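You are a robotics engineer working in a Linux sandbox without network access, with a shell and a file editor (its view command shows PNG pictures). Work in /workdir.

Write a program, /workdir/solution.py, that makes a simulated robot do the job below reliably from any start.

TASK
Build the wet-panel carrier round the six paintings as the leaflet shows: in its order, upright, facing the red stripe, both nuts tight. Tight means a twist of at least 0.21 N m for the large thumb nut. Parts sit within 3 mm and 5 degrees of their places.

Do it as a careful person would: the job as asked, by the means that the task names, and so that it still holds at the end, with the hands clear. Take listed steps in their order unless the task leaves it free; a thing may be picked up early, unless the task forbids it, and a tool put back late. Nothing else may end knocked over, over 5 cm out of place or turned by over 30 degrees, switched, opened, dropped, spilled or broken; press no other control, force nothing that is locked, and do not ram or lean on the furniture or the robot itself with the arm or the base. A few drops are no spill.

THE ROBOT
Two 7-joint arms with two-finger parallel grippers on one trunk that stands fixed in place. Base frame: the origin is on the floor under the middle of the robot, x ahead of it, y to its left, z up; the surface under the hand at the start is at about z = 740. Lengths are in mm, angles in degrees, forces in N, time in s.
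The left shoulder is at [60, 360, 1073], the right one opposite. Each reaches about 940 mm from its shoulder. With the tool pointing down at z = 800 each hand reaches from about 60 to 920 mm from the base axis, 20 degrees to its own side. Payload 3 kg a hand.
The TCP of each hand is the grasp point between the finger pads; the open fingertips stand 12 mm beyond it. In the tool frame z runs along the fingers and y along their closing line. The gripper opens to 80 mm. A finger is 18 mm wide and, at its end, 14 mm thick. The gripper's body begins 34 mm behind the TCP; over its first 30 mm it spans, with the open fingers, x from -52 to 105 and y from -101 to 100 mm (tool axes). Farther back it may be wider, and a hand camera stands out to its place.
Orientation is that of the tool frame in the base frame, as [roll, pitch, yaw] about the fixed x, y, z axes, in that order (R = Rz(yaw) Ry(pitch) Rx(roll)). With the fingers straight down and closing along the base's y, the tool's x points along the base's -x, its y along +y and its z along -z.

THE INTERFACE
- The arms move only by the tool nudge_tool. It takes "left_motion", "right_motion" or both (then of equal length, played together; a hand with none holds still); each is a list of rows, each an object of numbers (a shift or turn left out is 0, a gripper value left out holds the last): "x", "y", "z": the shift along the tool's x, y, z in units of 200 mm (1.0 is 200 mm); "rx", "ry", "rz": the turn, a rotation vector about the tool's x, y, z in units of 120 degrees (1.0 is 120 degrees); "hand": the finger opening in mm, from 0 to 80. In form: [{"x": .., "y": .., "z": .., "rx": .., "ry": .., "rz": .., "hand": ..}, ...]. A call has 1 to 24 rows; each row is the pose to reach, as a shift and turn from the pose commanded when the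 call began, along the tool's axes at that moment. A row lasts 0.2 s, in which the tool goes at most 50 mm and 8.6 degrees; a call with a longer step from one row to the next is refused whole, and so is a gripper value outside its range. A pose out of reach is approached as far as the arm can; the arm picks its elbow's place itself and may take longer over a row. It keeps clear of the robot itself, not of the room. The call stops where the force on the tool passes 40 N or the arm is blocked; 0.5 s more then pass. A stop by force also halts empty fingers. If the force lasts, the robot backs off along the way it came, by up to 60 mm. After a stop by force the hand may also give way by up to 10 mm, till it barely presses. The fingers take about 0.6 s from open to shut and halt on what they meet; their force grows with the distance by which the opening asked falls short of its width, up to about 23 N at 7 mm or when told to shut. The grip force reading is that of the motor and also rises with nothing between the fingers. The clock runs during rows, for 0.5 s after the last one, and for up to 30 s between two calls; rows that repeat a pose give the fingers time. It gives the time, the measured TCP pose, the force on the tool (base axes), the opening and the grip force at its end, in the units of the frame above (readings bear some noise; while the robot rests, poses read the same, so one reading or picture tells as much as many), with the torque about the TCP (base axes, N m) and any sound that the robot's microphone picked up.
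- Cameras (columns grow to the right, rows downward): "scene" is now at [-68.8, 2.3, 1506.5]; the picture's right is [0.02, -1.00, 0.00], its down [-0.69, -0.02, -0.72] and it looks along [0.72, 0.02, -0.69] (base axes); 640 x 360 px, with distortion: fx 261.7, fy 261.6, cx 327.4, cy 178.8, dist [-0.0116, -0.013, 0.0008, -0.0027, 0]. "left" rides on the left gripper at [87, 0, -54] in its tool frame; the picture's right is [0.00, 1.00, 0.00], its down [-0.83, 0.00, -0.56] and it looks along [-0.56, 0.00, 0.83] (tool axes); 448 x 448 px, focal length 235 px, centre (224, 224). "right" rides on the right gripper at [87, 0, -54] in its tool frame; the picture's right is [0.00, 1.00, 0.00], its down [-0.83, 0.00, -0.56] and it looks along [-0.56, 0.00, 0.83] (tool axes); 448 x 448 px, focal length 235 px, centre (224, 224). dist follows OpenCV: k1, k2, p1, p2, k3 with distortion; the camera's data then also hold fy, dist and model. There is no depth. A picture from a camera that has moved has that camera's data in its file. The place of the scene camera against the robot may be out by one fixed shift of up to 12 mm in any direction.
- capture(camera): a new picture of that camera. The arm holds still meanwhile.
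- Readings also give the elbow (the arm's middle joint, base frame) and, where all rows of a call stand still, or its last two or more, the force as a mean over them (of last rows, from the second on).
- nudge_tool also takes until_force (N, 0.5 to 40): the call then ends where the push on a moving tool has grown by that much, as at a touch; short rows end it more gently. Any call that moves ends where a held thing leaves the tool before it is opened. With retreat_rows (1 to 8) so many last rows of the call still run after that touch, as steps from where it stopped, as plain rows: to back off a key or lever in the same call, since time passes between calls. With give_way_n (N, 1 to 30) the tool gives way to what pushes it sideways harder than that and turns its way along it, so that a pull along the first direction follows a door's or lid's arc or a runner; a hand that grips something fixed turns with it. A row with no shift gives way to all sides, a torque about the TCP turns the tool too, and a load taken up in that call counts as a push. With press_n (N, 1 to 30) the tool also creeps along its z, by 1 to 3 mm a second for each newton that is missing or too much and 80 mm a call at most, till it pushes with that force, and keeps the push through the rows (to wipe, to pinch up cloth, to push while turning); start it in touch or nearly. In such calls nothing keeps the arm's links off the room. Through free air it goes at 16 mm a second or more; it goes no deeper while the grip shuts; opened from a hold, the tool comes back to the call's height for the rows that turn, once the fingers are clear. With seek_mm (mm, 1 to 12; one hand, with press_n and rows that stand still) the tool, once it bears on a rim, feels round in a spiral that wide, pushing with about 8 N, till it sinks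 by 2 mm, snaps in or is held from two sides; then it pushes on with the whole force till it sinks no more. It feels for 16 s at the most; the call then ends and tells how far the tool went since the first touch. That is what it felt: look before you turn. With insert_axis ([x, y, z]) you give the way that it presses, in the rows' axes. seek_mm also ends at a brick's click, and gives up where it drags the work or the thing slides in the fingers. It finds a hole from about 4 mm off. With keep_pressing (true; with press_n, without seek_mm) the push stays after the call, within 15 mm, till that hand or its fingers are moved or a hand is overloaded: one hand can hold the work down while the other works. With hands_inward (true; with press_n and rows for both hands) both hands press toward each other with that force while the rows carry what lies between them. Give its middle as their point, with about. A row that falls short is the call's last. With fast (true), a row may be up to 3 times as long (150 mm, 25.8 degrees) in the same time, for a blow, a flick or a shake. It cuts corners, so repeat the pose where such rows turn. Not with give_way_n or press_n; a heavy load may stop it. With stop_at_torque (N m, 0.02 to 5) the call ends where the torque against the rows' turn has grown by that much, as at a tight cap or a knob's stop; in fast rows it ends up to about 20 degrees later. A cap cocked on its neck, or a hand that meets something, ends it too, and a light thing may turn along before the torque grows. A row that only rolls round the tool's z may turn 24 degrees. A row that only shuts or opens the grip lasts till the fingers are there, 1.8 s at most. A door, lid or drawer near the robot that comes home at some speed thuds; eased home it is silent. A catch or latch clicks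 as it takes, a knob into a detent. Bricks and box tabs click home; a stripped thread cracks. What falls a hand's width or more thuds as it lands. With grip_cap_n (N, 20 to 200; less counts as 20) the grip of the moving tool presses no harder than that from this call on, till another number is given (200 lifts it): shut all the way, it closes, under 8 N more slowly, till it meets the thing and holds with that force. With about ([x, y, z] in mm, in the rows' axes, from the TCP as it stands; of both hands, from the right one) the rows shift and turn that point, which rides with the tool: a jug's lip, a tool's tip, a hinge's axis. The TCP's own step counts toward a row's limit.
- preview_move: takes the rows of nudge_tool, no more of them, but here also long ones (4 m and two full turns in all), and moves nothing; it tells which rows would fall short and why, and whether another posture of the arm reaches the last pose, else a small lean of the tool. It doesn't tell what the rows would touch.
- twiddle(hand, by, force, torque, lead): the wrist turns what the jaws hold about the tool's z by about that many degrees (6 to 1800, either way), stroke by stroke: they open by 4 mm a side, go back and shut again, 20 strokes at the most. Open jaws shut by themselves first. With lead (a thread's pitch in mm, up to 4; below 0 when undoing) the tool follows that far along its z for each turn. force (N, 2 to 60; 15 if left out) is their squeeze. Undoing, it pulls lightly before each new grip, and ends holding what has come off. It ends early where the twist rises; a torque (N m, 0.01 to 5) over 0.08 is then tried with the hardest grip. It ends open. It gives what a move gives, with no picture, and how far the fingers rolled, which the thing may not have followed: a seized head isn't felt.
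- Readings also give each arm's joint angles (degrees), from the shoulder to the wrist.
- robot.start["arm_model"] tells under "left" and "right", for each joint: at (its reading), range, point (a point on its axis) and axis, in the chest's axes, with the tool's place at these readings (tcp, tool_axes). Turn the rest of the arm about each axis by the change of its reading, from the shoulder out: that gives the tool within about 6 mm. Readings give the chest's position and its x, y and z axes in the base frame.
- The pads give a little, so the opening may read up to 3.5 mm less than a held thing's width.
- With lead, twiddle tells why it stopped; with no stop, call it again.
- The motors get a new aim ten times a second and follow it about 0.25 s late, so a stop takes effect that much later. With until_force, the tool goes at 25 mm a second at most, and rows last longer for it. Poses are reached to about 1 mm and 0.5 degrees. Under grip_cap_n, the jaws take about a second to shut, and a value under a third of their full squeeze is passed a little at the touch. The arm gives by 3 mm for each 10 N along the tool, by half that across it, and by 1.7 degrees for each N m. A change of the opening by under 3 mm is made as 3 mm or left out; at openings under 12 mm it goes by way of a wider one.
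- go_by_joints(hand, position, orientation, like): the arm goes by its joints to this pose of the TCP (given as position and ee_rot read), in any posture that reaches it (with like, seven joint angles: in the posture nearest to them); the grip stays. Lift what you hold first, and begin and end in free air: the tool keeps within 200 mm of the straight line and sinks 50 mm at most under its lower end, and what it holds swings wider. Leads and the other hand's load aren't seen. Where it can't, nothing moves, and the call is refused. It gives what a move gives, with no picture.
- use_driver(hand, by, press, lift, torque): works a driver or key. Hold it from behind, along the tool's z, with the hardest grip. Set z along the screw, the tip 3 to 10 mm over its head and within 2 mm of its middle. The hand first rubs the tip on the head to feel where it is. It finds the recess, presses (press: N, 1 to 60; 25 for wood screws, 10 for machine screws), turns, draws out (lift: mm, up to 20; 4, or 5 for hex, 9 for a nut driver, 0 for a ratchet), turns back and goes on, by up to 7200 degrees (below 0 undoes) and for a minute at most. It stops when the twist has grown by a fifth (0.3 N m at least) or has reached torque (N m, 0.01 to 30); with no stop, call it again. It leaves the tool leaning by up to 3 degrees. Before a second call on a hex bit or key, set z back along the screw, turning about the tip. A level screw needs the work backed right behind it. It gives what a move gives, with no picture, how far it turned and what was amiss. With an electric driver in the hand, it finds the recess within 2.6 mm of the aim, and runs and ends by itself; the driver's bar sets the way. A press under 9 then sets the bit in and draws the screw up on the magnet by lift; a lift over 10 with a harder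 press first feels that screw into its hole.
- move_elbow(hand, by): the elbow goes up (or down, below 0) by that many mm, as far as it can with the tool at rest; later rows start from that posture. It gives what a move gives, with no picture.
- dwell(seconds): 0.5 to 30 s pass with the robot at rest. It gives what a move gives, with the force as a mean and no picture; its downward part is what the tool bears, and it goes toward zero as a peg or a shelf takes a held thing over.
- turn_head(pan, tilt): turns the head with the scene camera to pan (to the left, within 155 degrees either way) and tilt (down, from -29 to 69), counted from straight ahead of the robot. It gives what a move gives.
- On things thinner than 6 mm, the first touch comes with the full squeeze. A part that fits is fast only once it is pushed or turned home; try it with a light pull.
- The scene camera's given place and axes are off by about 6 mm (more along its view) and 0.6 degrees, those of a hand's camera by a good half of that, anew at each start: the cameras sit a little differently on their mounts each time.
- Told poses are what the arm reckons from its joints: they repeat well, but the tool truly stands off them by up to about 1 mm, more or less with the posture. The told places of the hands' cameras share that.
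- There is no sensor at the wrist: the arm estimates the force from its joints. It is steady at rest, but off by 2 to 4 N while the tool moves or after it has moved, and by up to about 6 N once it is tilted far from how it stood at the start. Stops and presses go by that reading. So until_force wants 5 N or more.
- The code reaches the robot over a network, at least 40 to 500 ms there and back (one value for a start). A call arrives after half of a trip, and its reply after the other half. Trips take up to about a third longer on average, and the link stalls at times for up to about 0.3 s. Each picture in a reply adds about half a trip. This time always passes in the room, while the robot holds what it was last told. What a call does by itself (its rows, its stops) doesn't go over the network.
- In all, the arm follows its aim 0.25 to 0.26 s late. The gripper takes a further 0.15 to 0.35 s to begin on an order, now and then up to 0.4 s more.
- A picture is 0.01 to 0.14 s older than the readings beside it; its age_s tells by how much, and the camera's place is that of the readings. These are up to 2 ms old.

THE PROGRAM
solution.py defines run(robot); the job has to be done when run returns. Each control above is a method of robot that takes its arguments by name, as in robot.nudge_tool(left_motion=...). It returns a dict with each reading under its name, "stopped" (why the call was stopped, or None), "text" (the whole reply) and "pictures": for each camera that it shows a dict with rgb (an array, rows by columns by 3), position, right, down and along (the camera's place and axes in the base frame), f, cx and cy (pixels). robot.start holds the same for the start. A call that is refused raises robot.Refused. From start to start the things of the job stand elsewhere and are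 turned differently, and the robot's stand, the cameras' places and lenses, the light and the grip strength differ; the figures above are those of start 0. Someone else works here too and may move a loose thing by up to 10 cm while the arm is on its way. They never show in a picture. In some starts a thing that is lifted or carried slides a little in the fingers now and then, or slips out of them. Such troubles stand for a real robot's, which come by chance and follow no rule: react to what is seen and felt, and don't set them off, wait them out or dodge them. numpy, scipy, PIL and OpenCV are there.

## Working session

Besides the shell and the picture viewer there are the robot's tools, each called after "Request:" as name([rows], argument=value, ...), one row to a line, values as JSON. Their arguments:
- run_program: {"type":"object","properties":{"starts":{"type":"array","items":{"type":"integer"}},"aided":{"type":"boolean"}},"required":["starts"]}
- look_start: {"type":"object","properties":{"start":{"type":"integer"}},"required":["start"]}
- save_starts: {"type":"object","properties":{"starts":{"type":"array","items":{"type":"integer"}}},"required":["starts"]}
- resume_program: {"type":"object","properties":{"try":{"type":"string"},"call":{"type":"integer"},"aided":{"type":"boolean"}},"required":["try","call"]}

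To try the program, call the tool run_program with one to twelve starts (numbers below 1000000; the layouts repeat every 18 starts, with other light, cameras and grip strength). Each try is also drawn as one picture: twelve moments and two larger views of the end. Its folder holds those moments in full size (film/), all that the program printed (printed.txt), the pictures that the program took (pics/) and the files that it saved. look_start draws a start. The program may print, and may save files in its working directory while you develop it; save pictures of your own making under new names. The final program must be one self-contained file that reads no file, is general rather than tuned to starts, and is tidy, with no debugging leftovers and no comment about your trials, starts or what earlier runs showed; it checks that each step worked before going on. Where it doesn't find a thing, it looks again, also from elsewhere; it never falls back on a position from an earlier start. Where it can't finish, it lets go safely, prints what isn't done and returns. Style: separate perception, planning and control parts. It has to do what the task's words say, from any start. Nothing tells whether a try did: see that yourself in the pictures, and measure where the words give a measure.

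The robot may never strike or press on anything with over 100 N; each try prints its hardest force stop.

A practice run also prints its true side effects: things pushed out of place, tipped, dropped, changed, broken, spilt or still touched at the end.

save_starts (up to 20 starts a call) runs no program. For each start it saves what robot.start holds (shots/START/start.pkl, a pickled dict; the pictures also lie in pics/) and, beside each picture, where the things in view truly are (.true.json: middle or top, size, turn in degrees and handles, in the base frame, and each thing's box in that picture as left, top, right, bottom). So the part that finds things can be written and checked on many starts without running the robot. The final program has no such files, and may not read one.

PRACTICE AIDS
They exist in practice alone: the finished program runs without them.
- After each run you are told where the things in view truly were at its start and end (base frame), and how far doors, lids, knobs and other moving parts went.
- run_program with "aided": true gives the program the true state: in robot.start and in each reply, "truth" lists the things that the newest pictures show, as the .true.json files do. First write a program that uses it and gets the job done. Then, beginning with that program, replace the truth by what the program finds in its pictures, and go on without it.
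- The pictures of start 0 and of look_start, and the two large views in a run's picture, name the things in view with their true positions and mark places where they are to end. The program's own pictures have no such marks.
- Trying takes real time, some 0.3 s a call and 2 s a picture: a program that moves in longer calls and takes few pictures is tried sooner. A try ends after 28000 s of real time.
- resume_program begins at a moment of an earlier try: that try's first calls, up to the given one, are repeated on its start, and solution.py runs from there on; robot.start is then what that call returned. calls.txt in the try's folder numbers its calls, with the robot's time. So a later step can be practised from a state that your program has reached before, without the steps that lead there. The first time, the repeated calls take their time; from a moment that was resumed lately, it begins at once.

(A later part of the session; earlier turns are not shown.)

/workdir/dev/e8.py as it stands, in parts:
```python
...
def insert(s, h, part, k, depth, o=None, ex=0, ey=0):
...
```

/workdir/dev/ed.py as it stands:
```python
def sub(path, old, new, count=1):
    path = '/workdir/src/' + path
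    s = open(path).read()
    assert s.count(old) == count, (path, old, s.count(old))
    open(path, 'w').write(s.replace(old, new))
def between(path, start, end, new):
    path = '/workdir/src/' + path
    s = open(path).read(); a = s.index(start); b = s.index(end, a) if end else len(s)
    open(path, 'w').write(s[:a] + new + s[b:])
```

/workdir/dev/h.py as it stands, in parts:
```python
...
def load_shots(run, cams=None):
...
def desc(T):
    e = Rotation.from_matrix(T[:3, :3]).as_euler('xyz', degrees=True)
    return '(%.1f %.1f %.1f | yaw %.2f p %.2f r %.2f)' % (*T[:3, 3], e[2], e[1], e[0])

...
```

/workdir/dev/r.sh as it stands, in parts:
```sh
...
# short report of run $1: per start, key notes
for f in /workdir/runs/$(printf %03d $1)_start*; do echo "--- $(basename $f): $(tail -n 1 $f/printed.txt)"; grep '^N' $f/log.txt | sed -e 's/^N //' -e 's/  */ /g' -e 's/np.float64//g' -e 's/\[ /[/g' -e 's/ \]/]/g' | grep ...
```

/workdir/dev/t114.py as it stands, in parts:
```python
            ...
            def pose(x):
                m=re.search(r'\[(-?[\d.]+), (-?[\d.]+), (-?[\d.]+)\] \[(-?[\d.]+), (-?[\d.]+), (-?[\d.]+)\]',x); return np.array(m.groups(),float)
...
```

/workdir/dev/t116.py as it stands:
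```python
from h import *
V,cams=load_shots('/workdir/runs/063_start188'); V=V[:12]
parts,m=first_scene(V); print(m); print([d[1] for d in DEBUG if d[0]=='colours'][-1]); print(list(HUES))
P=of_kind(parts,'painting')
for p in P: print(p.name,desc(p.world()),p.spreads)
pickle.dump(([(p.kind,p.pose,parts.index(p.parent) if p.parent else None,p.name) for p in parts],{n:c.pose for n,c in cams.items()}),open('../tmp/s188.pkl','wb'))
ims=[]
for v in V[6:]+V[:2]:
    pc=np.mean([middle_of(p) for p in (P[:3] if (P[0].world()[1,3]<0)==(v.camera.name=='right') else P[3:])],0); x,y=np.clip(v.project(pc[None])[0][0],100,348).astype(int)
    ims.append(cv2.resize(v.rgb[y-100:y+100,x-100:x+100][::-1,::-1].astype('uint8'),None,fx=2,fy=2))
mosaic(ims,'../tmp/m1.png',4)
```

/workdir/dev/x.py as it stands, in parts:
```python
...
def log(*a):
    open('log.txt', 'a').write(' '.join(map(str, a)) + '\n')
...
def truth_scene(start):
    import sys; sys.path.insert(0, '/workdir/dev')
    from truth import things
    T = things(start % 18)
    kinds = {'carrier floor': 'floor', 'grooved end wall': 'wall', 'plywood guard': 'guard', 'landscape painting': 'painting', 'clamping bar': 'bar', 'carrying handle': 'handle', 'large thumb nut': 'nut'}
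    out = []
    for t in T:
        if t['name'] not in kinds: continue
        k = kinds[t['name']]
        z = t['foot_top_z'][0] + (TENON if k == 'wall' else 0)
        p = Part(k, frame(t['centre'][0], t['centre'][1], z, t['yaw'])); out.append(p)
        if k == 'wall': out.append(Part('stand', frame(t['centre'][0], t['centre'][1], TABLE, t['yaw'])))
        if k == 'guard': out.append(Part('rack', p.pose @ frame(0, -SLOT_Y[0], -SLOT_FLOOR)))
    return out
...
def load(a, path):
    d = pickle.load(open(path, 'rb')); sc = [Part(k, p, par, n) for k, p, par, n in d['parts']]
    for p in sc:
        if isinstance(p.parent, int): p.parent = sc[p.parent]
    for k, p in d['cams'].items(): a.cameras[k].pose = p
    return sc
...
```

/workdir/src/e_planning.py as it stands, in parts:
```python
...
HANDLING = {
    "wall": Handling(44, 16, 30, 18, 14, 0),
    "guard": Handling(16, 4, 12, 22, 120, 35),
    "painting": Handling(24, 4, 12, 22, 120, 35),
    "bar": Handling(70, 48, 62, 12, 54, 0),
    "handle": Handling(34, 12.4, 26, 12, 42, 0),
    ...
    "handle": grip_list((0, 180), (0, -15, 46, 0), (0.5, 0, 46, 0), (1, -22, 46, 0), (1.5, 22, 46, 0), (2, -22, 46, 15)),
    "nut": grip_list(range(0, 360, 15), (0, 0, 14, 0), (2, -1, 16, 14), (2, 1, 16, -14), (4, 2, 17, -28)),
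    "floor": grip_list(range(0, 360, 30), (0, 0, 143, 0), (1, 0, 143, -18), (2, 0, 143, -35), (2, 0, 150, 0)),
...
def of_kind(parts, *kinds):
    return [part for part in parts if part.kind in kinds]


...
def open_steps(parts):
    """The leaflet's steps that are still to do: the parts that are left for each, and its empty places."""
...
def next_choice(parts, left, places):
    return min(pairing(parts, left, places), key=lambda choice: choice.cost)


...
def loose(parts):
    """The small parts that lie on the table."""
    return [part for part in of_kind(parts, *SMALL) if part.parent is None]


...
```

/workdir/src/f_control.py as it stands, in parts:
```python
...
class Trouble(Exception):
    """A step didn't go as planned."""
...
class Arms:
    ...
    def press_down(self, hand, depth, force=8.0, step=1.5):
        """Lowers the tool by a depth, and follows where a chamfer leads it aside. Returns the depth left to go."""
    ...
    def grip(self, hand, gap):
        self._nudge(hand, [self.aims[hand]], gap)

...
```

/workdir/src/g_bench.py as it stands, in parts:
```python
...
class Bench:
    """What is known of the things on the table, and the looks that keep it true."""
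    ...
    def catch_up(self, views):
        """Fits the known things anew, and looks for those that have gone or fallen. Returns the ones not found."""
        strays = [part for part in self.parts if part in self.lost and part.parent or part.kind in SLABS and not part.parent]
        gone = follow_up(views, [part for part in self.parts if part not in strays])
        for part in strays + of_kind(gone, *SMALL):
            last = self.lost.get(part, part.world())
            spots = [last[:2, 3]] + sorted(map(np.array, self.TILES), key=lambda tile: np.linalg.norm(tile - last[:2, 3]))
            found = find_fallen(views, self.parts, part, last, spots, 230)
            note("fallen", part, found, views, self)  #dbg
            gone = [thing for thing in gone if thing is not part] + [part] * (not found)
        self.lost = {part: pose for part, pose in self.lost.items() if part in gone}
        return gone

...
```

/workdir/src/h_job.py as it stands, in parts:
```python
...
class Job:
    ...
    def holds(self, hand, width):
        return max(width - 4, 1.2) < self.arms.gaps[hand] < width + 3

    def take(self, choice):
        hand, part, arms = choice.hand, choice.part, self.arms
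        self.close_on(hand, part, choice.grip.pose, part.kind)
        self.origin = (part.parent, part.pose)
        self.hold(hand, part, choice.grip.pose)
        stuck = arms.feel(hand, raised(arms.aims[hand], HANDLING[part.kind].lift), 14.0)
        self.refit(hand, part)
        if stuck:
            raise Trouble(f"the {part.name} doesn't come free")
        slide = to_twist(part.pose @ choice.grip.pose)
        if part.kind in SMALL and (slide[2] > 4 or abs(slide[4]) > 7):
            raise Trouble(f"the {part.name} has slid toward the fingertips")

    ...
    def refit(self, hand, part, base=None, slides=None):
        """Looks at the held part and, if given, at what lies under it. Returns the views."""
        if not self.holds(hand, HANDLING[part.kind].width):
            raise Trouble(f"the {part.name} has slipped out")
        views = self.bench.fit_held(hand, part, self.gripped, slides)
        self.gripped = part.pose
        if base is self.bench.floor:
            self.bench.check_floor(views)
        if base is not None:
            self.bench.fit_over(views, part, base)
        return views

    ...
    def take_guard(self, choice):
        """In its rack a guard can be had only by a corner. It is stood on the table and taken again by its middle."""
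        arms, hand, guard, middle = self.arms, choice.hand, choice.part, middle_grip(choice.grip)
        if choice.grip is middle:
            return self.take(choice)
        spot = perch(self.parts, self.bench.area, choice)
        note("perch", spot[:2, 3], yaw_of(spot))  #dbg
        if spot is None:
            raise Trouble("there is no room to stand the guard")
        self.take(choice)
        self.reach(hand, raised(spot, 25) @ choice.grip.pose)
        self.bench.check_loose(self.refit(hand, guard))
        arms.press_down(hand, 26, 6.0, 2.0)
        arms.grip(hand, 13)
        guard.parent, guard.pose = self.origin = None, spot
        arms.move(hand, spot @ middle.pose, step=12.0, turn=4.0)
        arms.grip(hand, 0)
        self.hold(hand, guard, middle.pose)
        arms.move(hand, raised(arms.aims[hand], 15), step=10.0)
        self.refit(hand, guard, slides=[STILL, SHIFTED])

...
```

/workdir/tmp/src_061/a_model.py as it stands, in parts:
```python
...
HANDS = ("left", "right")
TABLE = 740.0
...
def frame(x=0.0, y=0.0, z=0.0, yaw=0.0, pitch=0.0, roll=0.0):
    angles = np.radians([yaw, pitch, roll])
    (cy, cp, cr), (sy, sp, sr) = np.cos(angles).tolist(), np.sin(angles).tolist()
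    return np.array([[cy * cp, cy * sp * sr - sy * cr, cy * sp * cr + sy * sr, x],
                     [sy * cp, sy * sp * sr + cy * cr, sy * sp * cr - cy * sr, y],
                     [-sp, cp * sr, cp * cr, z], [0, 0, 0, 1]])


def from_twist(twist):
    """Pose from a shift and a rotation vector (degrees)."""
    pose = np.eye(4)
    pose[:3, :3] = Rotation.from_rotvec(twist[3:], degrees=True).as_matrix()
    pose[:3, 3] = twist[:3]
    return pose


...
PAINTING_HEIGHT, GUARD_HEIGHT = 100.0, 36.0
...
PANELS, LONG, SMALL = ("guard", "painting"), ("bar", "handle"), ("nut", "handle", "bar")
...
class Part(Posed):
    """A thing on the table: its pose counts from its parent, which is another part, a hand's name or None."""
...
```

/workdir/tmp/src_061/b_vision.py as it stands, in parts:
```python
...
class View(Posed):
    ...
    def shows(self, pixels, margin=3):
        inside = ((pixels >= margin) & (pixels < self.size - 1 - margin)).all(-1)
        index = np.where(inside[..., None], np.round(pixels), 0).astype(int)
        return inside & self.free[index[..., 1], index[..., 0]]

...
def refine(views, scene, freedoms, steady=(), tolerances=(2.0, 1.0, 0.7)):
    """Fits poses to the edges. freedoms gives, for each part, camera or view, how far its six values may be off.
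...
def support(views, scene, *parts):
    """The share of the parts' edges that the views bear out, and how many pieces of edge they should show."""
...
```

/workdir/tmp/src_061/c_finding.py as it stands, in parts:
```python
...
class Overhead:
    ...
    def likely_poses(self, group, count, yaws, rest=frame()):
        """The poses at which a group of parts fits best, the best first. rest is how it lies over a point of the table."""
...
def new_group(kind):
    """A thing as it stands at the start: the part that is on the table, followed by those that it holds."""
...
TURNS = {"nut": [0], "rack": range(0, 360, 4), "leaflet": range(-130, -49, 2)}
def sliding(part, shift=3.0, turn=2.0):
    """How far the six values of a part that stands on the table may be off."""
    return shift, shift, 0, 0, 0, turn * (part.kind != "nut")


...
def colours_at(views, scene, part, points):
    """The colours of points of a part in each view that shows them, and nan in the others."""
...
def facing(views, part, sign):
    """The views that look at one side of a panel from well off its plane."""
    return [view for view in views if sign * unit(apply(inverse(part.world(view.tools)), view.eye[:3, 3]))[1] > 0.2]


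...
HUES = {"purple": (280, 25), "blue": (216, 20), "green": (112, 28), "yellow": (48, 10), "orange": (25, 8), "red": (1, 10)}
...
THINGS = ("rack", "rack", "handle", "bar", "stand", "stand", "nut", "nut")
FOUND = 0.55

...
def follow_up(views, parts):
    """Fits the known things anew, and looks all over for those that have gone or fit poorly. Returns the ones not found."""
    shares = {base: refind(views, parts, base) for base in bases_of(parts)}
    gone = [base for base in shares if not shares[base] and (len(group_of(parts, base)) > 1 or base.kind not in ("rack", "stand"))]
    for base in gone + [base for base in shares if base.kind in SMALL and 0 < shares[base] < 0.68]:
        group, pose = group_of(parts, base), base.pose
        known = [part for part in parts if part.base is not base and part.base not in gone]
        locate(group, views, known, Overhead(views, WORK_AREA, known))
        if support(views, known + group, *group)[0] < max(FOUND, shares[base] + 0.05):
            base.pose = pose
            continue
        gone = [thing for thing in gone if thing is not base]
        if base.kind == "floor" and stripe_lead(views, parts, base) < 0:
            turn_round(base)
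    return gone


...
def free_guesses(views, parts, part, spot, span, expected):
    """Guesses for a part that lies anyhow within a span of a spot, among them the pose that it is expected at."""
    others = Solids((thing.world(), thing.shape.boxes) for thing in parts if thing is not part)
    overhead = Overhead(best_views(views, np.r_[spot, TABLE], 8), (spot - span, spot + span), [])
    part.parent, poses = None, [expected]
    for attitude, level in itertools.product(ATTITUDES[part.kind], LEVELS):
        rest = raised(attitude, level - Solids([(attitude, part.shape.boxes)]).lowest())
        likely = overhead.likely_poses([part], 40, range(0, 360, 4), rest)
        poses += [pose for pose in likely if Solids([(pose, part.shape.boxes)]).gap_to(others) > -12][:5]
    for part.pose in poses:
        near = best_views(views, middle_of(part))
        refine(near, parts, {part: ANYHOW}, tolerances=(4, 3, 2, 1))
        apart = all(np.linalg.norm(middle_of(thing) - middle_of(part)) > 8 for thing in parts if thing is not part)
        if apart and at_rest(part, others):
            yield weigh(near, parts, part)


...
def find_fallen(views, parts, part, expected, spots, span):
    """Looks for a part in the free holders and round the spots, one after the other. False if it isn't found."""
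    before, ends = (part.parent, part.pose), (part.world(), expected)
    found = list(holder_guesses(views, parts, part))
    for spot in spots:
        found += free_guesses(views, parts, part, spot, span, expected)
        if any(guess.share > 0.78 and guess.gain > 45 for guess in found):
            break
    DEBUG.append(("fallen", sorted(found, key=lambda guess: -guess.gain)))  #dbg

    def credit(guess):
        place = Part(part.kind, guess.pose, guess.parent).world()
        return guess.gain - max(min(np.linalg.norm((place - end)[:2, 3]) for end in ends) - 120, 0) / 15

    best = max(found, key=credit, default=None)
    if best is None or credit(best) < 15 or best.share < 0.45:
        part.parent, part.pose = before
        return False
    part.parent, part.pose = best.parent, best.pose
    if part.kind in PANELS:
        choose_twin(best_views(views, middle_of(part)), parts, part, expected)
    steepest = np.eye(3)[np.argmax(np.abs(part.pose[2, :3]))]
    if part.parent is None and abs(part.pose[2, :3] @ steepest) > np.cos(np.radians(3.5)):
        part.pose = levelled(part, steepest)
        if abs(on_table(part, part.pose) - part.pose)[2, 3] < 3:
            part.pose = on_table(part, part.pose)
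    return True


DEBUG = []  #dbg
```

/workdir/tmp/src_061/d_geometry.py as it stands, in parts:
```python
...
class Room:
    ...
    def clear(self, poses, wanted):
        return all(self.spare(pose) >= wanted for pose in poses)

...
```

```bash
cd /workdir; k=$(grep -n "N == choice nut" runs/063_start196/log.txt | head -1 | cut -d: -f1); tail -n +$k runs/063_start196/log.txt | grep "^N\|left the tool" | grep -v "N hold\|N over\|^N    \|^      " | sed "s/np.float64//g; s/\['rack.*\['floor/['floor/; s/ F \[.* t / t /" | cut -c1-260; python - <<'E'
import sys; sys.path.insert(0,'/workdir/dev')
from ed import *
sub('h_job.py','''        arms.press_down(hand, 26, 6.0, 2.0)
''','''        arms.press_down(hand, 26, 6.0, 2.0)
        self.check_hold(hand, guard)
''')
sub('h_job.py','''        if not self.holds(hand, HANDLING[part.kind].width):
            raise Trouble(f"the {part.name} has slipped out")
        views''','''        self.check_hold(hand, part)
        views''')
sub('h_job.py','''    def take(self, choice):''','''    def check_hold(self, hand, part):
        if not self.holds(hand, HANDLING[part.kind].width):
            raise Trouble(f"the {part.name} has slipped out")

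    def take(self, choice):''')
E
```

```text
N == choice nut right 0.3 (60, 0) call 498
N sight nut base [ 0.8 -0.   0. ] own  [ 0.82 20.79] T d[-0.4 -0.7  0. ] yaw 87.0 tilt 0
N nut 0 0.7 0.7
N nutmiss [-0.2 -0.2  0.6] 0.3
N == choice nut left 0.4 (0, 0) call 523
N sight nut base [-0.7 -0.3  0. ] own  [ 0.87 21.4 ] T d[1.  0.5 0. ] yaw 59.0 tilt 0
  #538 go_by l 0 {'like': array([  20.,   23.,    0.,   96.,   -0.,   60., -144.])} [530.7, -211.2, 1009.5] [-179.8, 0.1, 136.8] t 781.3 stopped (left hand): the held thing left the tool; the commanded pose is now the measured one
N !!!! trouble the left hand was stopped on its way ['assemble', 'start_nut', 'reach', 'travel', 'swing']
N survey [] ['floor', (0.73)] ['rack', (0.87)] ['rack', (0.86)] ['stand', (0.91)] ['stand', (0.92)] ['nut', (0.14)] nut 0.53
N == choice nut left 0.4 (0, 0) call 590
N sight nut base [-2.7  2.7  0. ] own  [ 0.35 21.65] T d[-157.7 -755.   143. ] yaw 57.0 tilt 0
N !!!! trouble the nut isn't where it was ['assemble', 'take', 'close_on', 'sight']
N survey [] ['floor', (0.71)] ['rack', (0.87)] ['rack', (0.87)] ['stand', (0.93)] ['stand', (0.91)] ['nut', (0.58)] nut 0.45
N == choice nut left 0.4 (0, 0) call 650
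N sight nut base [-4.1  2.9  0. ] own  [ 0.29 21.83] T d[-156.1 -755.4  143. ] yaw 57.0 tilt 0
N !!!! trouble the nut isn't where it was ['assemble', 'take', 'close_on', 'sight']
N fallen nut False views 12 None [744. 711. 747.] tilt 0 [(18, 0.82), (18, 0.82)] [] T d[-160.1 -752.5  143. ] yaw 57.0 tilt 0
N survey ['nut'] ['floor', (0.73)] ['rack', (0.87)] ['rack', (0.87)] ['stand', (0.92)] ['stand', (0.91)] ['nut', (0.56)] nut 0.44
N fallen nut False views 24 None [744. 711. 747.] tilt 0 [(22, 0.8), (22, 0.8)] [] T d[-160.1 -752.5  143. ] yaw 57.0 tilt 0
N survey ['nut'] ['floor', (0.74)] ['rack', (0.88)] ['rack', (0.86)] ['stand', (0.92)] ['stand', (0.9)] ['nut', (0.39)] nut 0.47
N !!!! trouble can't make out the nut ['survey']
N survey [] ['floor', (0.73)] ['rack', (0.87)] ['rack', (0.88)] ['stand', (0.92)] ['stand', (0.91)] ['nut', (0.59)] nut 0.46
N == choice nut right 4.6 (150, 4) call 816
N sight nut base [ 6.7 -4.9  0. ] own  [ 0.32 17.25] T d[-324.2  488.6   20. ] yaw -15.0 tilt 0
N !!!! trouble the nut isn't where it was ['assemble', 'take', 'close_on', 'sight']
N survey [] ['floor', (0.73)] ['rack', (0.87)] ['rack', (0.88)] ['stand', (0.92)] ['stand', (0.92)] ['nut', (0.53)] nut 0.49
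N == choice nut left 4.4 (225, 4) call 876
N sight nut base [ 1.6 -5.   0. ] own  [ 0.32 21.01] T d[-234.  -746.4  143. ] yaw 57.0 tilt 0
N !!!! trouble the nut isn't where it was ['assemble', 'take', 'close_on', 'sight']
```

```bash
cd /workdir; grep "^N    " runs/063_start196/log.txt | sed -n 2,3p | cut -c1-260; grep -n "capture" runs/063_start196/log.txt | awk '$2 ~ /#5[4-9][0-9]/' | awk '{print $2,$4,$6}' | tr '\n' ';'; sed -n 1,180p src/c_finding.py
```

```text
N    [('floor', 633, 45, 60), ('rack', 522, 301, -81), ('rack', 564, -196, -91), ('stand', 661, 485, -111), ('stand', 573, -382, 102), ('nut', 744, 710, 0), ('leaflet', 873, 1, -89)] [array([-1.81, -1.29,  3.26, -0.33, -0.02, -0.22]), array([-1.14, -0.29, -2.8
N    [('floor', 633, 45, 60), ('rack', 521, 301, -81), ('rack', 564, -196, -91), ('stand', 661, 485, -111), ('stand', 573, -382, 102), ('nut', 744, 711, 0), ('leaflet', 873, 1, -89)] [array([-1.81, -1.29,  3.26, -0.33, -0.02, -0.22]), array([-1.14, -0.29, -2.8
#544 left 96;#548 left 97;#552 left 98;#556 left 99;#560 left 100;#564 left 101;#570 right 102;#574 right 103;#578 right 104;#582 right 105;#586 right 106;#590 right 107;#596 left 108;

# =====================================================================================
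# Perception: finding the things on the table
# =====================================================================================

class Overhead:
    """What several views agree on at a given height, as maps seen from above.

    A cell holds a level edge's strength times the cosine and sine of twice its direction,
    so that clutter cancels out, and how far it stands out by the warm colour of wood.
    """

    CELL = 3.0

    def __init__(self, views, area, known, farthest=750.0):
        self.views, self.low, self.farthest = views, np.array(area[0], float), farthest
        self.count = np.ceil((np.array(area[1]) - self.low) / self.CELL).astype(int)
        self.masks = [uncovered(view, known).astype(np.float32) for view in views]
        self.levels = {}

    def level(self, height):
        if height not in self.levels:
            xs, ys = np.meshgrid(*[low + (np.arange(2 * count) - 0.5) * self.CELL / 2
                                   for low, count in zip(self.low, self.count)], indexing="ij")
            points = np.stack([xs, ys, np.full(xs.shape, TABLE + height)], -1)
            total, weights = 0.0, 0.6
            for view, mask in zip(self.views, self.masks):
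                pixels, depth = view.project(points)
                distance = np.linalg.norm(points - view.eye[:3, 3], axis=-1)
                weight = view.sample(pixels, mask) * view.shows(pixels) * np.clip((self.farthest - distance) / 250, 0, 1)
                total = total + weight[..., None] * self._features(view.sample(pixels), depth / view.focal[0])
                weights = weights + weight
            agreed = cv2.resize((total / weights[..., None]).astype(np.float32), tuple(self.count[::-1]),
                                interpolation=cv2.INTER_AREA)
            edges, warm = agreed[..., :2], np.maximum(agreed[..., 2] - 0.3, 0)
            self.levels[height] = np.dstack([cv2.GaussianBlur(edges, (0, 0), 0.6) - 0.7 * cv2.GaussianBlur(edges, (0, 0), 3.5),
                                             cv2.GaussianBlur(warm, (0, 0), 1.0) - cv2.GaussianBlur(warm, (0, 0), 9.0)])
        return self.levels[height]

    def _features(self, image, pixel_size):
        smooth = cv2.GaussianBlur(image @ OPPONENT, (0, 0), 0.7)
        along_x, along_y = (cv2.Sobel(smooth, cv2.CV_32F, *order, scale=0.125) for order in ((0, 1), (1, 0)))
        xx, yy, xy = ((a * b).sum(-1) for a, b in ((along_x, along_x), (along_y, along_y), (along_x, along_y)))
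        light = np.abs(smooth[..., 0]) + 25
        contrast = np.sqrt((xx + yy) * 150 / light) * pixel_size / (self.CELL / 2)
        strength = sureness(contrast / 1.6) / (xx + yy + 1e-6)
        return np.dstack([(yy - xx) * strength, -2 * xy * strength, np.clip(smooth[..., 1] / light * 6 - 0.5, 0, 1)])

    def likely_poses(self, group, count, yaws, rest=frame()):
        """The poses at which a group of parts fits best, the best first. rest is how it lies over a point of the table."""
        marks = landmarks(group, rest)
        pad = int(np.linalg.norm(marks[:, :2], axis=1).max() / self.CELL) + 2
        maps = {height: np.pad(self.level(height), ((pad, pad), (pad, pad), (0, 0))) for height in set(marks[:, 2])}
        peaks = []
        for yaw in yaws:
            cells = np.round(apply(frame(yaw=yaw), marks[:, :3])[:, :2] / self.CELL).astype(int) + pad
            score, answers = np.zeros(self.count, np.float32), {}
            for (i, j), (height, direction) in zip(cells, marks[:, 2:]):
                if (height, direction) not in answers:
                    twice = np.radians(2 * (direction + yaw))
                    answers[height, direction] = maps[height] @ np.float32(Z if direction < 0 else [np.cos(twice), np.sin(twice), 0])
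                score += answers[height, direction][i:i + self.count[0], j:j + self.count[1]]
            tops = np.argwhere(score >= cv2.dilate(score, np.ones((7, 7), np.uint8)))
            tops = tops[np.argsort(-score[tuple(tops.T)])[:count]]
            peaks += [(score[i, j], *(self.low + np.array([i, j]) * self.CELL), yaw) for i, j in tops]
        chosen = []
        for _, *peak in sorted(peaks, reverse=True):
            if all(np.hypot(peak[0] - x, peak[1] - y) > 14 or abs(wrap(peak[2] - yaw)) > 15 for x, y, yaw in chosen):
                chosen.append(peak)
            if len(chosen) == count:
                break
        return [frame(x, y, TABLE, yaw) @ rest for x, y, yaw in chosen]


def uncovered(view, parts):
    """The pixels of a view that show neither the fingers nor one of the parts."""
    mask = np.zeros(view.free.shape, np.uint8)
    for part in parts:
        for box in part.shape.boxes if part.kind == "leaflet" else part.shape.hull:
            pixels, depth = view.project(apply(part.world(view.tools), box_corners(box)))
            if depth.min() > 20:
                cv2.fillConvexPoly(mask, cv2.convexHull(np.round(pixels).astype(np.int32)), 1)
    return view.free & (cv2.dilate(mask, np.ones((3, 3), np.uint8)) == 0)


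WOOD = {"wall": list(itertools.product([0], np.linspace(-70, 70, 13), (20, 64, WALL_HEIGHT))),
        "stand": list(itertools.product((-15, 15), np.linspace(-58, 58, 9), [STAND_HEIGHT])),
        "bar": list(itertools.product(np.linspace(-108, 108, 9), (-16, 16), [BAR_HEIGHT]))}


def landmarks(group, rest):
    """What shows of a group from above: x, y, height and an edge's direction, or -1 for wood."""
    placed = [(rest @ inverse(group[0].world()) @ part.world(), part) for part in group]

    def covered(points):
        return any(crosses(apply(inverse(pose), points), 500 * pose[2:3, :3] + 1e-6, part.shape.boxes).any() for pose, part in placed)

    marks = []
    for pose, part in placed:
        marks += [(*apply(pose, point), -1) for point in WOOD.get(part.kind, ()) if tilt_of(pose) < 1]
        for piece in part.shape.pieces:
            along = pose[:3, :3] @ piece[3:6]
            if abs(along[2]) < 0.4 and (piece[6] > 6.2 or part.kind != "wall"):
                across = unit(np.cross(along, Z))
                middle = apply(pose, piece[:3]) + piece[10] * across
                if not covered(middle + [[-1.5], [1.5]] * across + (2 + abs(piece[10])) * Z):
                    marks.append((*middle, np.round(np.degrees(np.arctan2(along[1], along[0]))) % 180))
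    return np.round(np.array(marks) / [1, 1, 4, 1]) * [1, 1, 4, 1]


def new_group(kind):
    """A thing as it stands at the start: the part that is on the table, followed by those that it holds."""
    base = Part(kind, frame(z=TABLE))
    if kind == "stand":
        return [base, Part("wall", frame(z=STAND_HEIGHT), base)]
    if kind == "rack":
        return [base] + [Part("painting" if slot else "guard", frame(0, y, SLOT_FLOOR), base) for slot, y in enumerate(SLOT_Y)]
    return [base]


MOUNT_SLACK = (3, 3, 4.5, 0.35, 0.35, 0.35)
VIEW_SLACK = (0.5, 0.5, 0.5, 0.06, 0.06, 0.06)
TURNS = {"nut": [0], "rack": range(0, 360, 4), "leaflet": range(-130, -49, 2)}


def sliding(part, shift=3.0, turn=2.0):
    """How far the six values of a part that stands on the table may be off."""
    return shift, shift, 0, 0, 0, turn * (part.kind != "nut")


def group_support(views, scene, group):
    """How well the views bear out a group of parts; its weakest member counts half."""
    shares = []
    for part in group:
        share, amount = support(views, scene, part)
        shares.append((share * amount + 0.3 * 5) / (amount + 5))
    return (np.mean(shares) + min(shares)) / 2


def calibrate(views, scene, tolerances):
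    """Fits the cameras' mounts together with the things that stand on the table."""
    freedoms = {part: sliding(part, 4, 3) for part in scene if part.parent is None}
    freedoms.update({view.camera: MOUNT_SLACK for view in views})
    refine(views, scene, freedoms, tolerances=tolerances)


def find_floor(views, area):
    """Finds the floor with cameras that aren't calibrated yet, and calibrates them on it."""
    floor, cameras, answers = Part("floor", frame(z=TABLE)), {view.camera for view in views}, []
    for floor.pose in Overhead(views, area, []).likely_poses([floor], 3, range(0, 180, 4)):
        for camera in cameras:
            camera.pose = np.eye(4)
        calibrate(views, [floor], (7, 5, 4, 3, 2, 1))
        answers.append((group_support(views, [floor], [floor]), floor.pose, {camera: camera.pose for camera in cameras}))
    DEBUG.append(("floor", [a[:2] for a in answers]))  #dbg
    share, floor.pose, mounts = max(answers, key=lambda answer: answer[0])
    for camera in cameras:
        camera.pose = mounts[camera]
    return floor, share


def locate(group, views, known, overhead, tries=4):
    """Puts a group of parts where the views bear it out best, clear of the known ones. Returns that support."""
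    base, scene, answers = group[0], known + group, [(0.0, group[0].pose)]
    taken = Solids.of_parts([part for part in known if part.holder is None])
    flips = (0, 180) if base.kind == "stand" else (0,)
    for pose in overhead.likely_poses(group, 60, TURNS.get(base.kind, range(0, 180, 4))):
        for flip in flips:
            base.pose = pose @ frame(yaw=flip)
            if Solids.of_parts(group).gap_to(taken) > -5:
                search(views, scene, base, sliding(base, 6, 4), (1.2, 1.2, 1, 1, 1, 1))
                refine(views, scene, {base: sliding(base)}, tolerances=(1.5, 1.0))
                answers.append((group_support(views, scene, group), base.pose))
        if len(answers) > tries * len(flips) and max(share for share, _ in answers) > 0.62:
            break
    DEBUG.append((base.kind, answers[1:]))  #dbg
    share, base.pose = max(answers, key=lambda answer: answer[0])
    return share
```

```bash
cd /workdir/dev; python - <<'E'
from ed import *
sub('g_bench.py','''        for part in strays + of_kind(gone, *SMALL):
''','''        faint = [part for part in loose(self.parts)
                 if part in gone or part in self.lost and support(views, self.parts, part)[0] < SURE]
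        gone += strays
        for part in strays + faint:
''')
sub('g_bench.py','''            gone = [thing for thing in gone if thing is not part] + [part] * (not found)
''','''            gone = [thing for thing in gone if thing is not part or not found]
''')
sub('c_finding.py','FOUND = 0.55','FOUND, SURE = 0.55, 0.68')
sub('c_finding.py','0 < shares[base] < 0.68]','0 < shares[base] < SURE]')
sub('c_finding.py','overhead.likely_poses([part], 40, range(0, 360, 4), rest)','overhead.likely_poses([part], 40, TURNS.get(part.kind, range(0, 360, 4)), rest)')
E
cat > t118.py <<'E'
from h import *
import time,re
R='/workdir/runs/063_start196'
d=pickle.load(open(R+'/c523.pkl','rb')); ALL,cams=load_shots(R)
for k,p in d['cams'].items(): cams[k].pose=p
L=open(R+'/log.txt').read().split('\n')
ends=[int([l for l in L[:i] if 'capture' in l][-1].split()[-1]) for i,l in enumerate(L) if l.startswith('N survey')][1:]
for e in ends:
  for last in ((530,-211),(744,710)):
    sc=[Part(k,p,par,n) for k,p,par,n in d['parts']]
    for p in sc:
        if isinstance(p.parent,int): p.parent=sc[p.parent]
    nut=[p for p in loose(sc)][0]; b=Bench(None); b.parts=sc; b.lost[nut]=frame(*last,990); t=time.time(); DEBUG.clear()
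    g=b.catch_up(ALL[e-11:e+1]); G=[x[1] for x in DEBUG if x[0]=='fallen']
    print(e,last,[p.name for p in g],desc(nut.pose),'%.0fs'%(time.time()-t),[(round(x.gain),round(float(x.share),2),np.round(x.pose[:3,3]).astype(int).tolist()) for x in G[0][:4]] if G else '')
    if e==ends[0] and last[1]<0: c=next_choice(sc,*next(open_steps(sc))); print('   choice',c.cost,c.hand,c.grip and c.grip[:2])
E
python t118.py
```

```text
107 (530, -211) [] (744.4 710.3 740.0 | yaw 0.00 p 0.00 r 0.00) 9s 
   choice 0.41891285623066166 left (0, 0)
107 (744, 710) [] (744.4 710.3 740.0 | yaw 0.00 p 0.00 r 0.00) 9s 
120 (530, -211) [] (523.6 -217.6 760.4 | yaw 0.00 p 3.65 r -0.47) 24s [(16, 0.79, [524, -218, 760]), (16, 0.79, [524, -218, 760]), (16, 0.79, [524, -218, 760]), (2, 0.58, [787, 197, 745])]
120 (744, 710) [] (841.2 -705.1 740.0 | yaw 0.00 p 0.00 r 0.00) 25s [(16, 0.79, [524, -218, 760]), (16, 0.79, [524, -218, 760]), (2, 0.59, [712, 760, 741]), (2, 0.56, [786, 197, 745])]
133 (530, -211) [] (523.9 -217.1 760.1 | yaw 0.06 p 2.88 r 2.07) 27s [(17, 0.79, [524, -217, 760]), (17, 0.8, [524, -217, 760]), (17, 0.8, [524, -217, 760]), (1, 0.52, [796, -175, 757])]
133 (744, 710) [] (841.2 -705.8 740.0 | yaw 0.00 p 0.00 r 0.00) 26s [(17, 0.79, [524, -217, 760]), (17, 0.8, [524, -217, 760]), (1, 0.52, [796, -175, 757]), (1, 0.52, [796, -174, 758])]
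145 (530, -211) [] (524.0 -216.9 760.5 | yaw 0.00 p -0.00 r 0.00) 26s [(18, 0.77, [524, -217, 760]), (18, 0.77, [524, -217, 760]), (17, 0.77, [524, -217, 760]), (1, 0.61, [871, -617, 739])]
145 (744, 710) [] (951.9 -685.7 740.0 | yaw 0.00 p 0.00 r 0.00) 26s [(18, 0.77, [524, -217, 760]), (17, 0.77, [524, -217, 760]), (1, 0.67, [904, 710, 741]), (0, 0.51, [817, -34, 760])]
157 (530, -211) [] (524.3 -217.4 760.5 | yaw -0.00 p -0.00 r 0.00) 29s [(16, 0.77, [524, -217, 761]), (16, 0.77, [524, -217, 761]), (15, 0.76, [524, -217, 761]), (2, 0.55, [796, -174, 758])]
157 (744, 710) [] (745.0 710.2 740.0 | yaw 0.00 p 0.00 r 0.00) 28s [(16, 0.77, [524, -217, 761]), (15, 0.76, [524, -217, 761]), (2, 0.55, [796, -174, 758]), (2, 0.55, [796, -174, 758])]
170 (530, -211) [] (524.2 -217.3 760.0 | yaw 0.02 p -0.00 r 0.00) 29s [(18, 0.82, [524, -217, 760]), (18, 0.81, [524, -217, 760]), (18, 0.81, [524, -217, 760]), (3, 0.56, [796, -175, 759])]
170 (744, 710) [] (816.3 709.4 740.0 | yaw 0.00 p 0.00 r 0.00) 28s [(18, 0.82, [524, -217, 760]), (18, 0.81, [524, -217, 760]), (3, 0.56, [796, -175, 759]), (3, 0.56, [795, -175, 759])]
```

```bash
cd /workdir/dev; python - <<'E'
from ed import *
sub('g_bench.py','''        faint = [part for part in loose(self.parts)
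                 if part in gone or part in self.lost and support(views, self.parts, part)[0] < SURE]
        gone += strays
        for part in strays + faint:
''','''        for part in strays + of_kind(gone, *SMALL):
''')
sub('g_bench.py','''            gone = [thing for thing in gone if thing is not part or not found]
''','''            gone = [thing for thing in gone if thing is not part] + [part] * (not found)
''')
sub('c_finding.py','FOUND, SURE = 0.55, 0.68','FOUND = 0.55')
sub('c_finding.py','0 < shares[base] < SURE]','0 < shares[base] < 0.68]')
sub('c_finding.py','''        if support(views, known + group, *group)[0] < max(FOUND, shares[base] + 0.05):
''','''        share, amount = support(views, known + group, *group)
        DEBUG.append(("follow", "located", share, amount))  #dbg
        if share < max(FOUND, shares[base] + 0.05, 0.5 + 4 / max(amount, 1)):
''')
sub('c_finding.py','credit(best) < 15 or','credit(best) < (8 if part.kind == "nut" else 15) or')
E
sed -i 's/for last in ((530,-211),(744,710))/for last in ((530,-211),)/; s/if G else ..)$/if G else "",[np.round(x[2:],2) for x in DEBUG if x[:2]==("follow","located")])/' t118.py; python t118.py
cat > t119.py <<'E'
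from h import *
import re
out=[]
for R in sorted(glob.glob('/workdir/runs/063*'))+sorted(glob.glob('/workdir/runs/058*')):
    L=open(R+'/log.txt').read().split('\n'); k=next(i for i,l in enumerate(L) if l.startswith('N survey'))
    V,cams=load_shots(R); V=V[:12]; line=L[k+1]
    tw=[np.array([float(x) for x in a.split(',')]) for a in re.findall(r'array\(\[(.*?)\]\)',line)]
    for n,t in zip(HANDS,tw): cams[n].pose=from_twist(t)
    sc=[]
    for kind,x,y,a in re.findall(r"\('(\w+)', (-?\d+), (-?\d+), (-?\d+)\)",line):
        g=new_group(kind); g[0].pose=frame(float(x),float(y),TABLE,float(a)); sc+=g
    for n in of_kind(sc,'nut'):
        refine(V,sc,{n:sliding(n)}); s,a=support(V,sc,n); out.append((s,a,(2*s-1)*a))
print(np.round(np.percentile(out,[0,5,25,50],axis=0),2))
E
python t119.py
```

```text
107 (530, -211) [] (524.0 -217.6 760.1 | yaw 0.00 p -0.00 r 0.00) 31s [(18, 0.81, [524, -218, 760]), (17, 0.8, [524, -218, 760]), (17, 0.8, [524, -218, 760]), (3, 0.55, [796, -174, 758])] [array([0.7, 6.5])]
   choice 4.331983614703933 left (0, 90)
120 (530, -211) [] (523.6 -217.6 760.4 | yaw 0.00 p 3.65 r -0.47) 30s [(16, 0.79, [524, -218, 760]), (16, 0.79, [524, -218, 760]), (16, 0.79, [524, -218, 760]), (2, 0.58, [787, 197, 745])] [array([0.56, 9.24])]
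133 (530, -211) [] (523.9 -217.1 760.1 | yaw 0.06 p 2.88 r 2.07) 32s [(17, 0.79, [524, -217, 760]), (17, 0.8, [524, -217, 760]), (17, 0.8, [524, -217, 760]), (1, 0.52, [796, -175, 757])] [array([0.57, 9.22])]
145 (530, -211) [] (524.0 -216.9 760.5 | yaw 0.00 p -0.00 r 0.00) 28s [(18, 0.77, [524, -217, 760]), (18, 0.77, [524, -217, 760]), (17, 0.77, [524, -217, 760]), (1, 0.61, [871, -617, 739])] [array([0.63, 3.71])]
157 (530, -211) [] (524.3 -217.4 760.5 | yaw -0.00 p -0.00 r 0.00) 30s [(16, 0.77, [524, -217, 761]), (16, 0.77, [524, -217, 761]), (15, 0.76, [524, -217, 761]), (2, 0.55, [796, -174, 758])] [array([0.56, 6.4 ])]
170 (530, -211) [] (524.2 -217.3 760.0 | yaw 0.02 p -0.00 r 0.00) 30s [(18, 0.82, [524, -217, 760]), (18, 0.81, [524, -217, 760]), (18, 0.81, [524, -217, 760]), (3, 0.56, [796, -175, 759])] [array([0.6 , 8.21])]
[[ 0.7  17.1  10.99]
 [ 0.77 21.22 13.01]
 [ 0.82 26.54 17.23]
 [ 0.85 30.77 20.55]]
```

```bash
cd /workdir/dev; python - <<'E'
from ed import *
sub('e_planning.py','(2, 1, 16, -14), (4, 2, 17, -28)),','(2, 1, 16, -14), (4, 2, 17, -28), (5, 0, 17.5, 0)),')
E
cat > t120.py <<'E'
import pickle,numpy as np,cv2
np.set_printoptions(precision=2,suppress=True,linewidth=200)
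D={**pickle.load(open('../tmp/cols0.pkl','rb')),**pickle.load(open('../tmp/cols1.pkl','rb'))}
wrap=lambda a:(a+180)%360-180
def hs(c):
    h,s,v=cv2.cvtColor(np.float32(c[None]/255),cv2.COLOR_RGB2HSV)[0].T
    return h,np.clip(s-.12,0,.4)*np.minimum(v*3,1)
def med(c):
    if not len(c): return np.nan
    h,w=hs(c); g=np.arange(0,360,1.); return g[np.argmax(np.exp(-.5*(wrap(h[None]-g[:,None])/10)**2)@w)]
if __name__=='__main__':
  M=np.array([[[med(r[0]),med(np.concatenate(r[1:])),med(np.concatenate(r))] for r in D[s]] for s in D])
  for k in range(6):
    for j,n in enumerate(('top','face','all')):
        x=M[:,k,j]; c=np.degrees(np.angle(np.nansum(np.exp(1j*np.radians(x))))); print(k,n,np.round(np.nanpercentile(wrap(x-c)+c%360,[0,3,10,50,90,97,100])))
  print(M[list(D).index(188)].T)
E
python t120.py
```

```text
0 top [20. 22. 23. 25. 29. 32. 46.]
0 face [16. 19. 23. 29. 32. 33. 41.]
0 all [21. 24. 25. 28. 30. 33. 38.]
1 top [257. 260. 264. 271. 287. 296. 297.]
1 face [263. 268. 273. 302. 342. 350. 360.]
1 all [262. 264. 267. 282. 340. 350. 360.]
2 top [ 88.  95.  98. 111. 127. 132. 135.]
2 face [ 72.  78.  86. 102. 119. 123. 133.]
2 all [ 76.  82.  92. 105. 122. 125. 134.]
3 top [197. 212. 215. 221. 223. 224. 228.]
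3 face [195. 201. 203. 211. 220. 248. 282.]
3 all [207. 208. 213. 215. 219. 220. 221.]
4 top [-0.  2.  3.  7. 11. 12. 16.]
4 face [-0.  1.  4.  8. 13. 17. 22.]
4 all [ 1.  2.  5.  8. 11. 13. 14.]
5 top [39. 42. 43. 48. 54. 58. 87.]
5 face [37. 40. 41. 46. 53. 61. 67.]
5 all [40. 41. 43. 46. 51. 57. 65.]
[[ 24. 285.  92. 217.   9.  47.]
 [ 27. 355.  77. 203.  12.  41.]
 [ 26. 355.  79. 214.  10.  43.]]
```

```bash
cd /workdir/dev; cat > t121.py <<'E'
from t120 import *
from scipy.optimize import linear_sum_assignment
import itertools
H={"orange": (25, 8),"purple": (280, 25), "green": (112, 28),"blue": (216, 20),"red": (1, 10), "yellow": (48, 10)}
def sh(c,H):
    if not len(c): return np.zeros(6)
    h,w=hs(c); return np.array([np.exp(-.5*(wrap(h-m)/s)**2)@w/(w.sum()+1) for m,s in H.values()])
H2={**H,'purple':(285,30),'red':(5,9),'orange':(27,7),'green':(108,28),'yellow':(47,9)}
for name,f in (('now',lambda r:sh(np.concatenate(r),H)),('mean',lambda r:(sh(r[0],H)+sh(np.concatenate(r[1:]),H))/2),('mean2',lambda r:(sh(r[0],H2)+sh(np.concatenate(r[1:]),H2))/2),('x5',lambda r:sh(np.concatenate([r[0]]*5+r[1:]),H2))):
    mins,marg=[],[]
    for s in D:
        S=np.array([f(r) for r in D[s]]); L=np.log(S+.02); mins.append(np.diag(S).min())
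        marg.append(min(L[i,i]+L[j,j]-L[i,j]-L[j,i] for i,j in itertools.combinations(range(6),2)))
    print(name,'min share',np.sort(mins)[:6],np.median(mins),'margin',np.sort(marg)[:6],np.median(marg))
E
python t121.py
```

```text
now min share [0.08 0.18 0.18 0.24 0.25 0.27] 0.57924706 margin [1.3  1.69 1.69 1.78 2.2  2.29] 3.5470693
mean min share [0.28 0.34 0.34 0.37 0.38 0.4 ] 0.64105546 margin [1.94 2.01 2.32 2.42 2.42 2.43] 3.6299767
mean2 min share [0.31 0.36 0.37 0.44 0.45 0.45] 0.6726527 margin [1.99 2.02 2.43 2.57 2.58 2.59] 3.8137355
x5 min share [0.32 0.39 0.39 0.4  0.49 0.52] 0.7257793 margin [1.61 2.27 2.64 2.76 2.77 2.81] 3.910909
```

```bash
cd /workdir/dev; python - <<'E'
from ed import *
between('c_finding.py','HUES = {','def name_paintings','''HUES = {"purple": (285, 30), "blue": (216, 20), "green": (108, 28), "yellow": (47, 9), "orange": (27, 7), "red": (5, 9)}


def hue_shares(views, scene, painting):
    """How much of each of the hues a painting shows. Its top edge, where others shine on it least, counts half."""
    edge = colours_at(views, scene, painting, [(x, 0, PAINTING_HEIGHT + 0.3) for x in range(-70, 71, 2)])
    faces = [colours_at(facing(views, painting, sign), scene, painting,
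                        [(x, 2.3 * sign, z) for x in range(-68, 69, 4) for z in range(60, 97, 6)]) for sign in (-1, 1)]
    hues, weights = [], []
    for group in ([edge], faces):
        colours = np.nan_to_num(np.concatenate([np.zeros((1, 3))] + [some.reshape(-1, 3) for some in group]))
        hue, saturation, value = cv2.cvtColor(np.float32(colours[None] / 255), cv2.COLOR_RGB2HSV)[0].T
        weight = np.clip(saturation - 0.12, 0, 0.4) * np.minimum(value * 3, 1)
        hues.append(hue)
        weights.append(weight / (weight.sum() + 3))
    hue, weight = np.concatenate(hues), np.concatenate(weights)
    return {name + " painting": np.exp(-0.5 * (wrap(hue - middle) / width) ** 2) @ weight / (weight.sum() + 0.1)
            for name, (middle, width) in HUES.items()}


''')
E
python t116.py | head -8; grep -l "N fallen .* painting" ../runs/0[456]*/log.txt | tr '\n' ' '; grep -h "N fallen .* painting" ../runs/05[5-9]*/log.txt ../runs/06*/log.txt | cut -c1-200 | head
```

```text
[]
[[0.   0.   0.02 0.1  0.82 0.08]
 [0.35 0.   0.02 0.   0.02 0.25]
 [0.   0.   0.63 0.07 0.   0.  ]
 [0.06 0.83 0.   0.   0.   0.  ]
 [0.03 0.   0.02 0.04 0.16 0.6 ]
 [0.   0.   0.08 0.77 0.12 0.  ]]
['purple', 'blue', 'green', 'yellow', 'orange', 'red']
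../runs/055_start150/log.txt ../runs/055_start151/log.txt ../runs/055_start152/log.txt ../runs/055_start153/log.txt ../runs/055_start154/log.txt ../runs/055_start155/log.txt ../runs/056_start157/log.txt ../runs/063_start192/log.txt ../runs/063_start197/log.txt N fallen purple painting True views 12 rack [ 574. -197.  795.] tilt 0 [(117, 0.94), (116, 0.94)] [array([ 0.59, -0.04, -0.06, -0.45])] T d[-0.6  0.2 -0.1] yaw 0.5 tilt 0
N fallen purple painting True views 12 None [ 790. -183.  761.] tilt 90 [(98, 0.93), (98, 0.93)] [array([ 0.07, -0.35,  0.32,  0.02])] T d[-0.8  1.5  0.5] yaw -0.0 tilt 90
N fallen purple painting True views 4 None [ 789. -183.  762.] tilt 90 [(173, 0.94), (173, 0.94)] [array([ 0.02, -0.38,  0.39,  0.02])] T d[-0.2  1.2  0. ] yaw -0.2 tilt 90
N fallen purple painting True views 12 None [ 786. -361.  742.] tilt 90 [(125, 0.96), (125, 0.96)] [array([ 0.02, -0.37,  0.39,  0.02])] T d[-1.5  2.1 -0. ] yaw -0.4 tilt 90
N fallen purple painting True views 4 None [ 785. -360.  742.] tilt 90 [(137, 0.94), (136, 0.94)] [array([ 0.02,  0.4 , -0.39,  0.02])] T d[-0.6  1.4 -0. ] yaw -0.4 tilt 90
N fallen purple painting True views 4 None [ 696. -465.  742.] tilt 90 [(128, 0.92), (128, 0.92)] [array([ 0.02,  0.36, -0.36,  0.02])] T d[-0.4  0.9 -0. ] yaw 0.3 tilt 90
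N fallen purple painting True views 4 None [ 517. -479.  742.] tilt 90 [(128, 0.91), (128, 0.91)] [array([ 0.02,  0.35, -0.39,  0.02])] T d[-1.1  1.1 -0. ] yaw -0.6 tilt 90
N fallen purple painting True views 4 None [ 473. -479.  742.] tilt 90 [(93, 0.8), (92, 0.8)] [array([ 0.02, -0.54,  0.57,  0.02])] T d[-1.   1.6 -0. ] yaw -0.4 tilt 90
N fallen purple painting False views 4 None [ 528. -460.  815.] tilt 90 [(-69, 1.0), (-70, 0.0)] [] T d[193.1 275.2 -20. ] yaw -30.0 tilt 0
N fallen purple painting False views 12 None [ 528. -460.  815.] tilt 90 [(-46, 0.57), (-48, 0.57)] [] T d[193.1 275.2 -20. ] yaw -30.0 tilt 0
```

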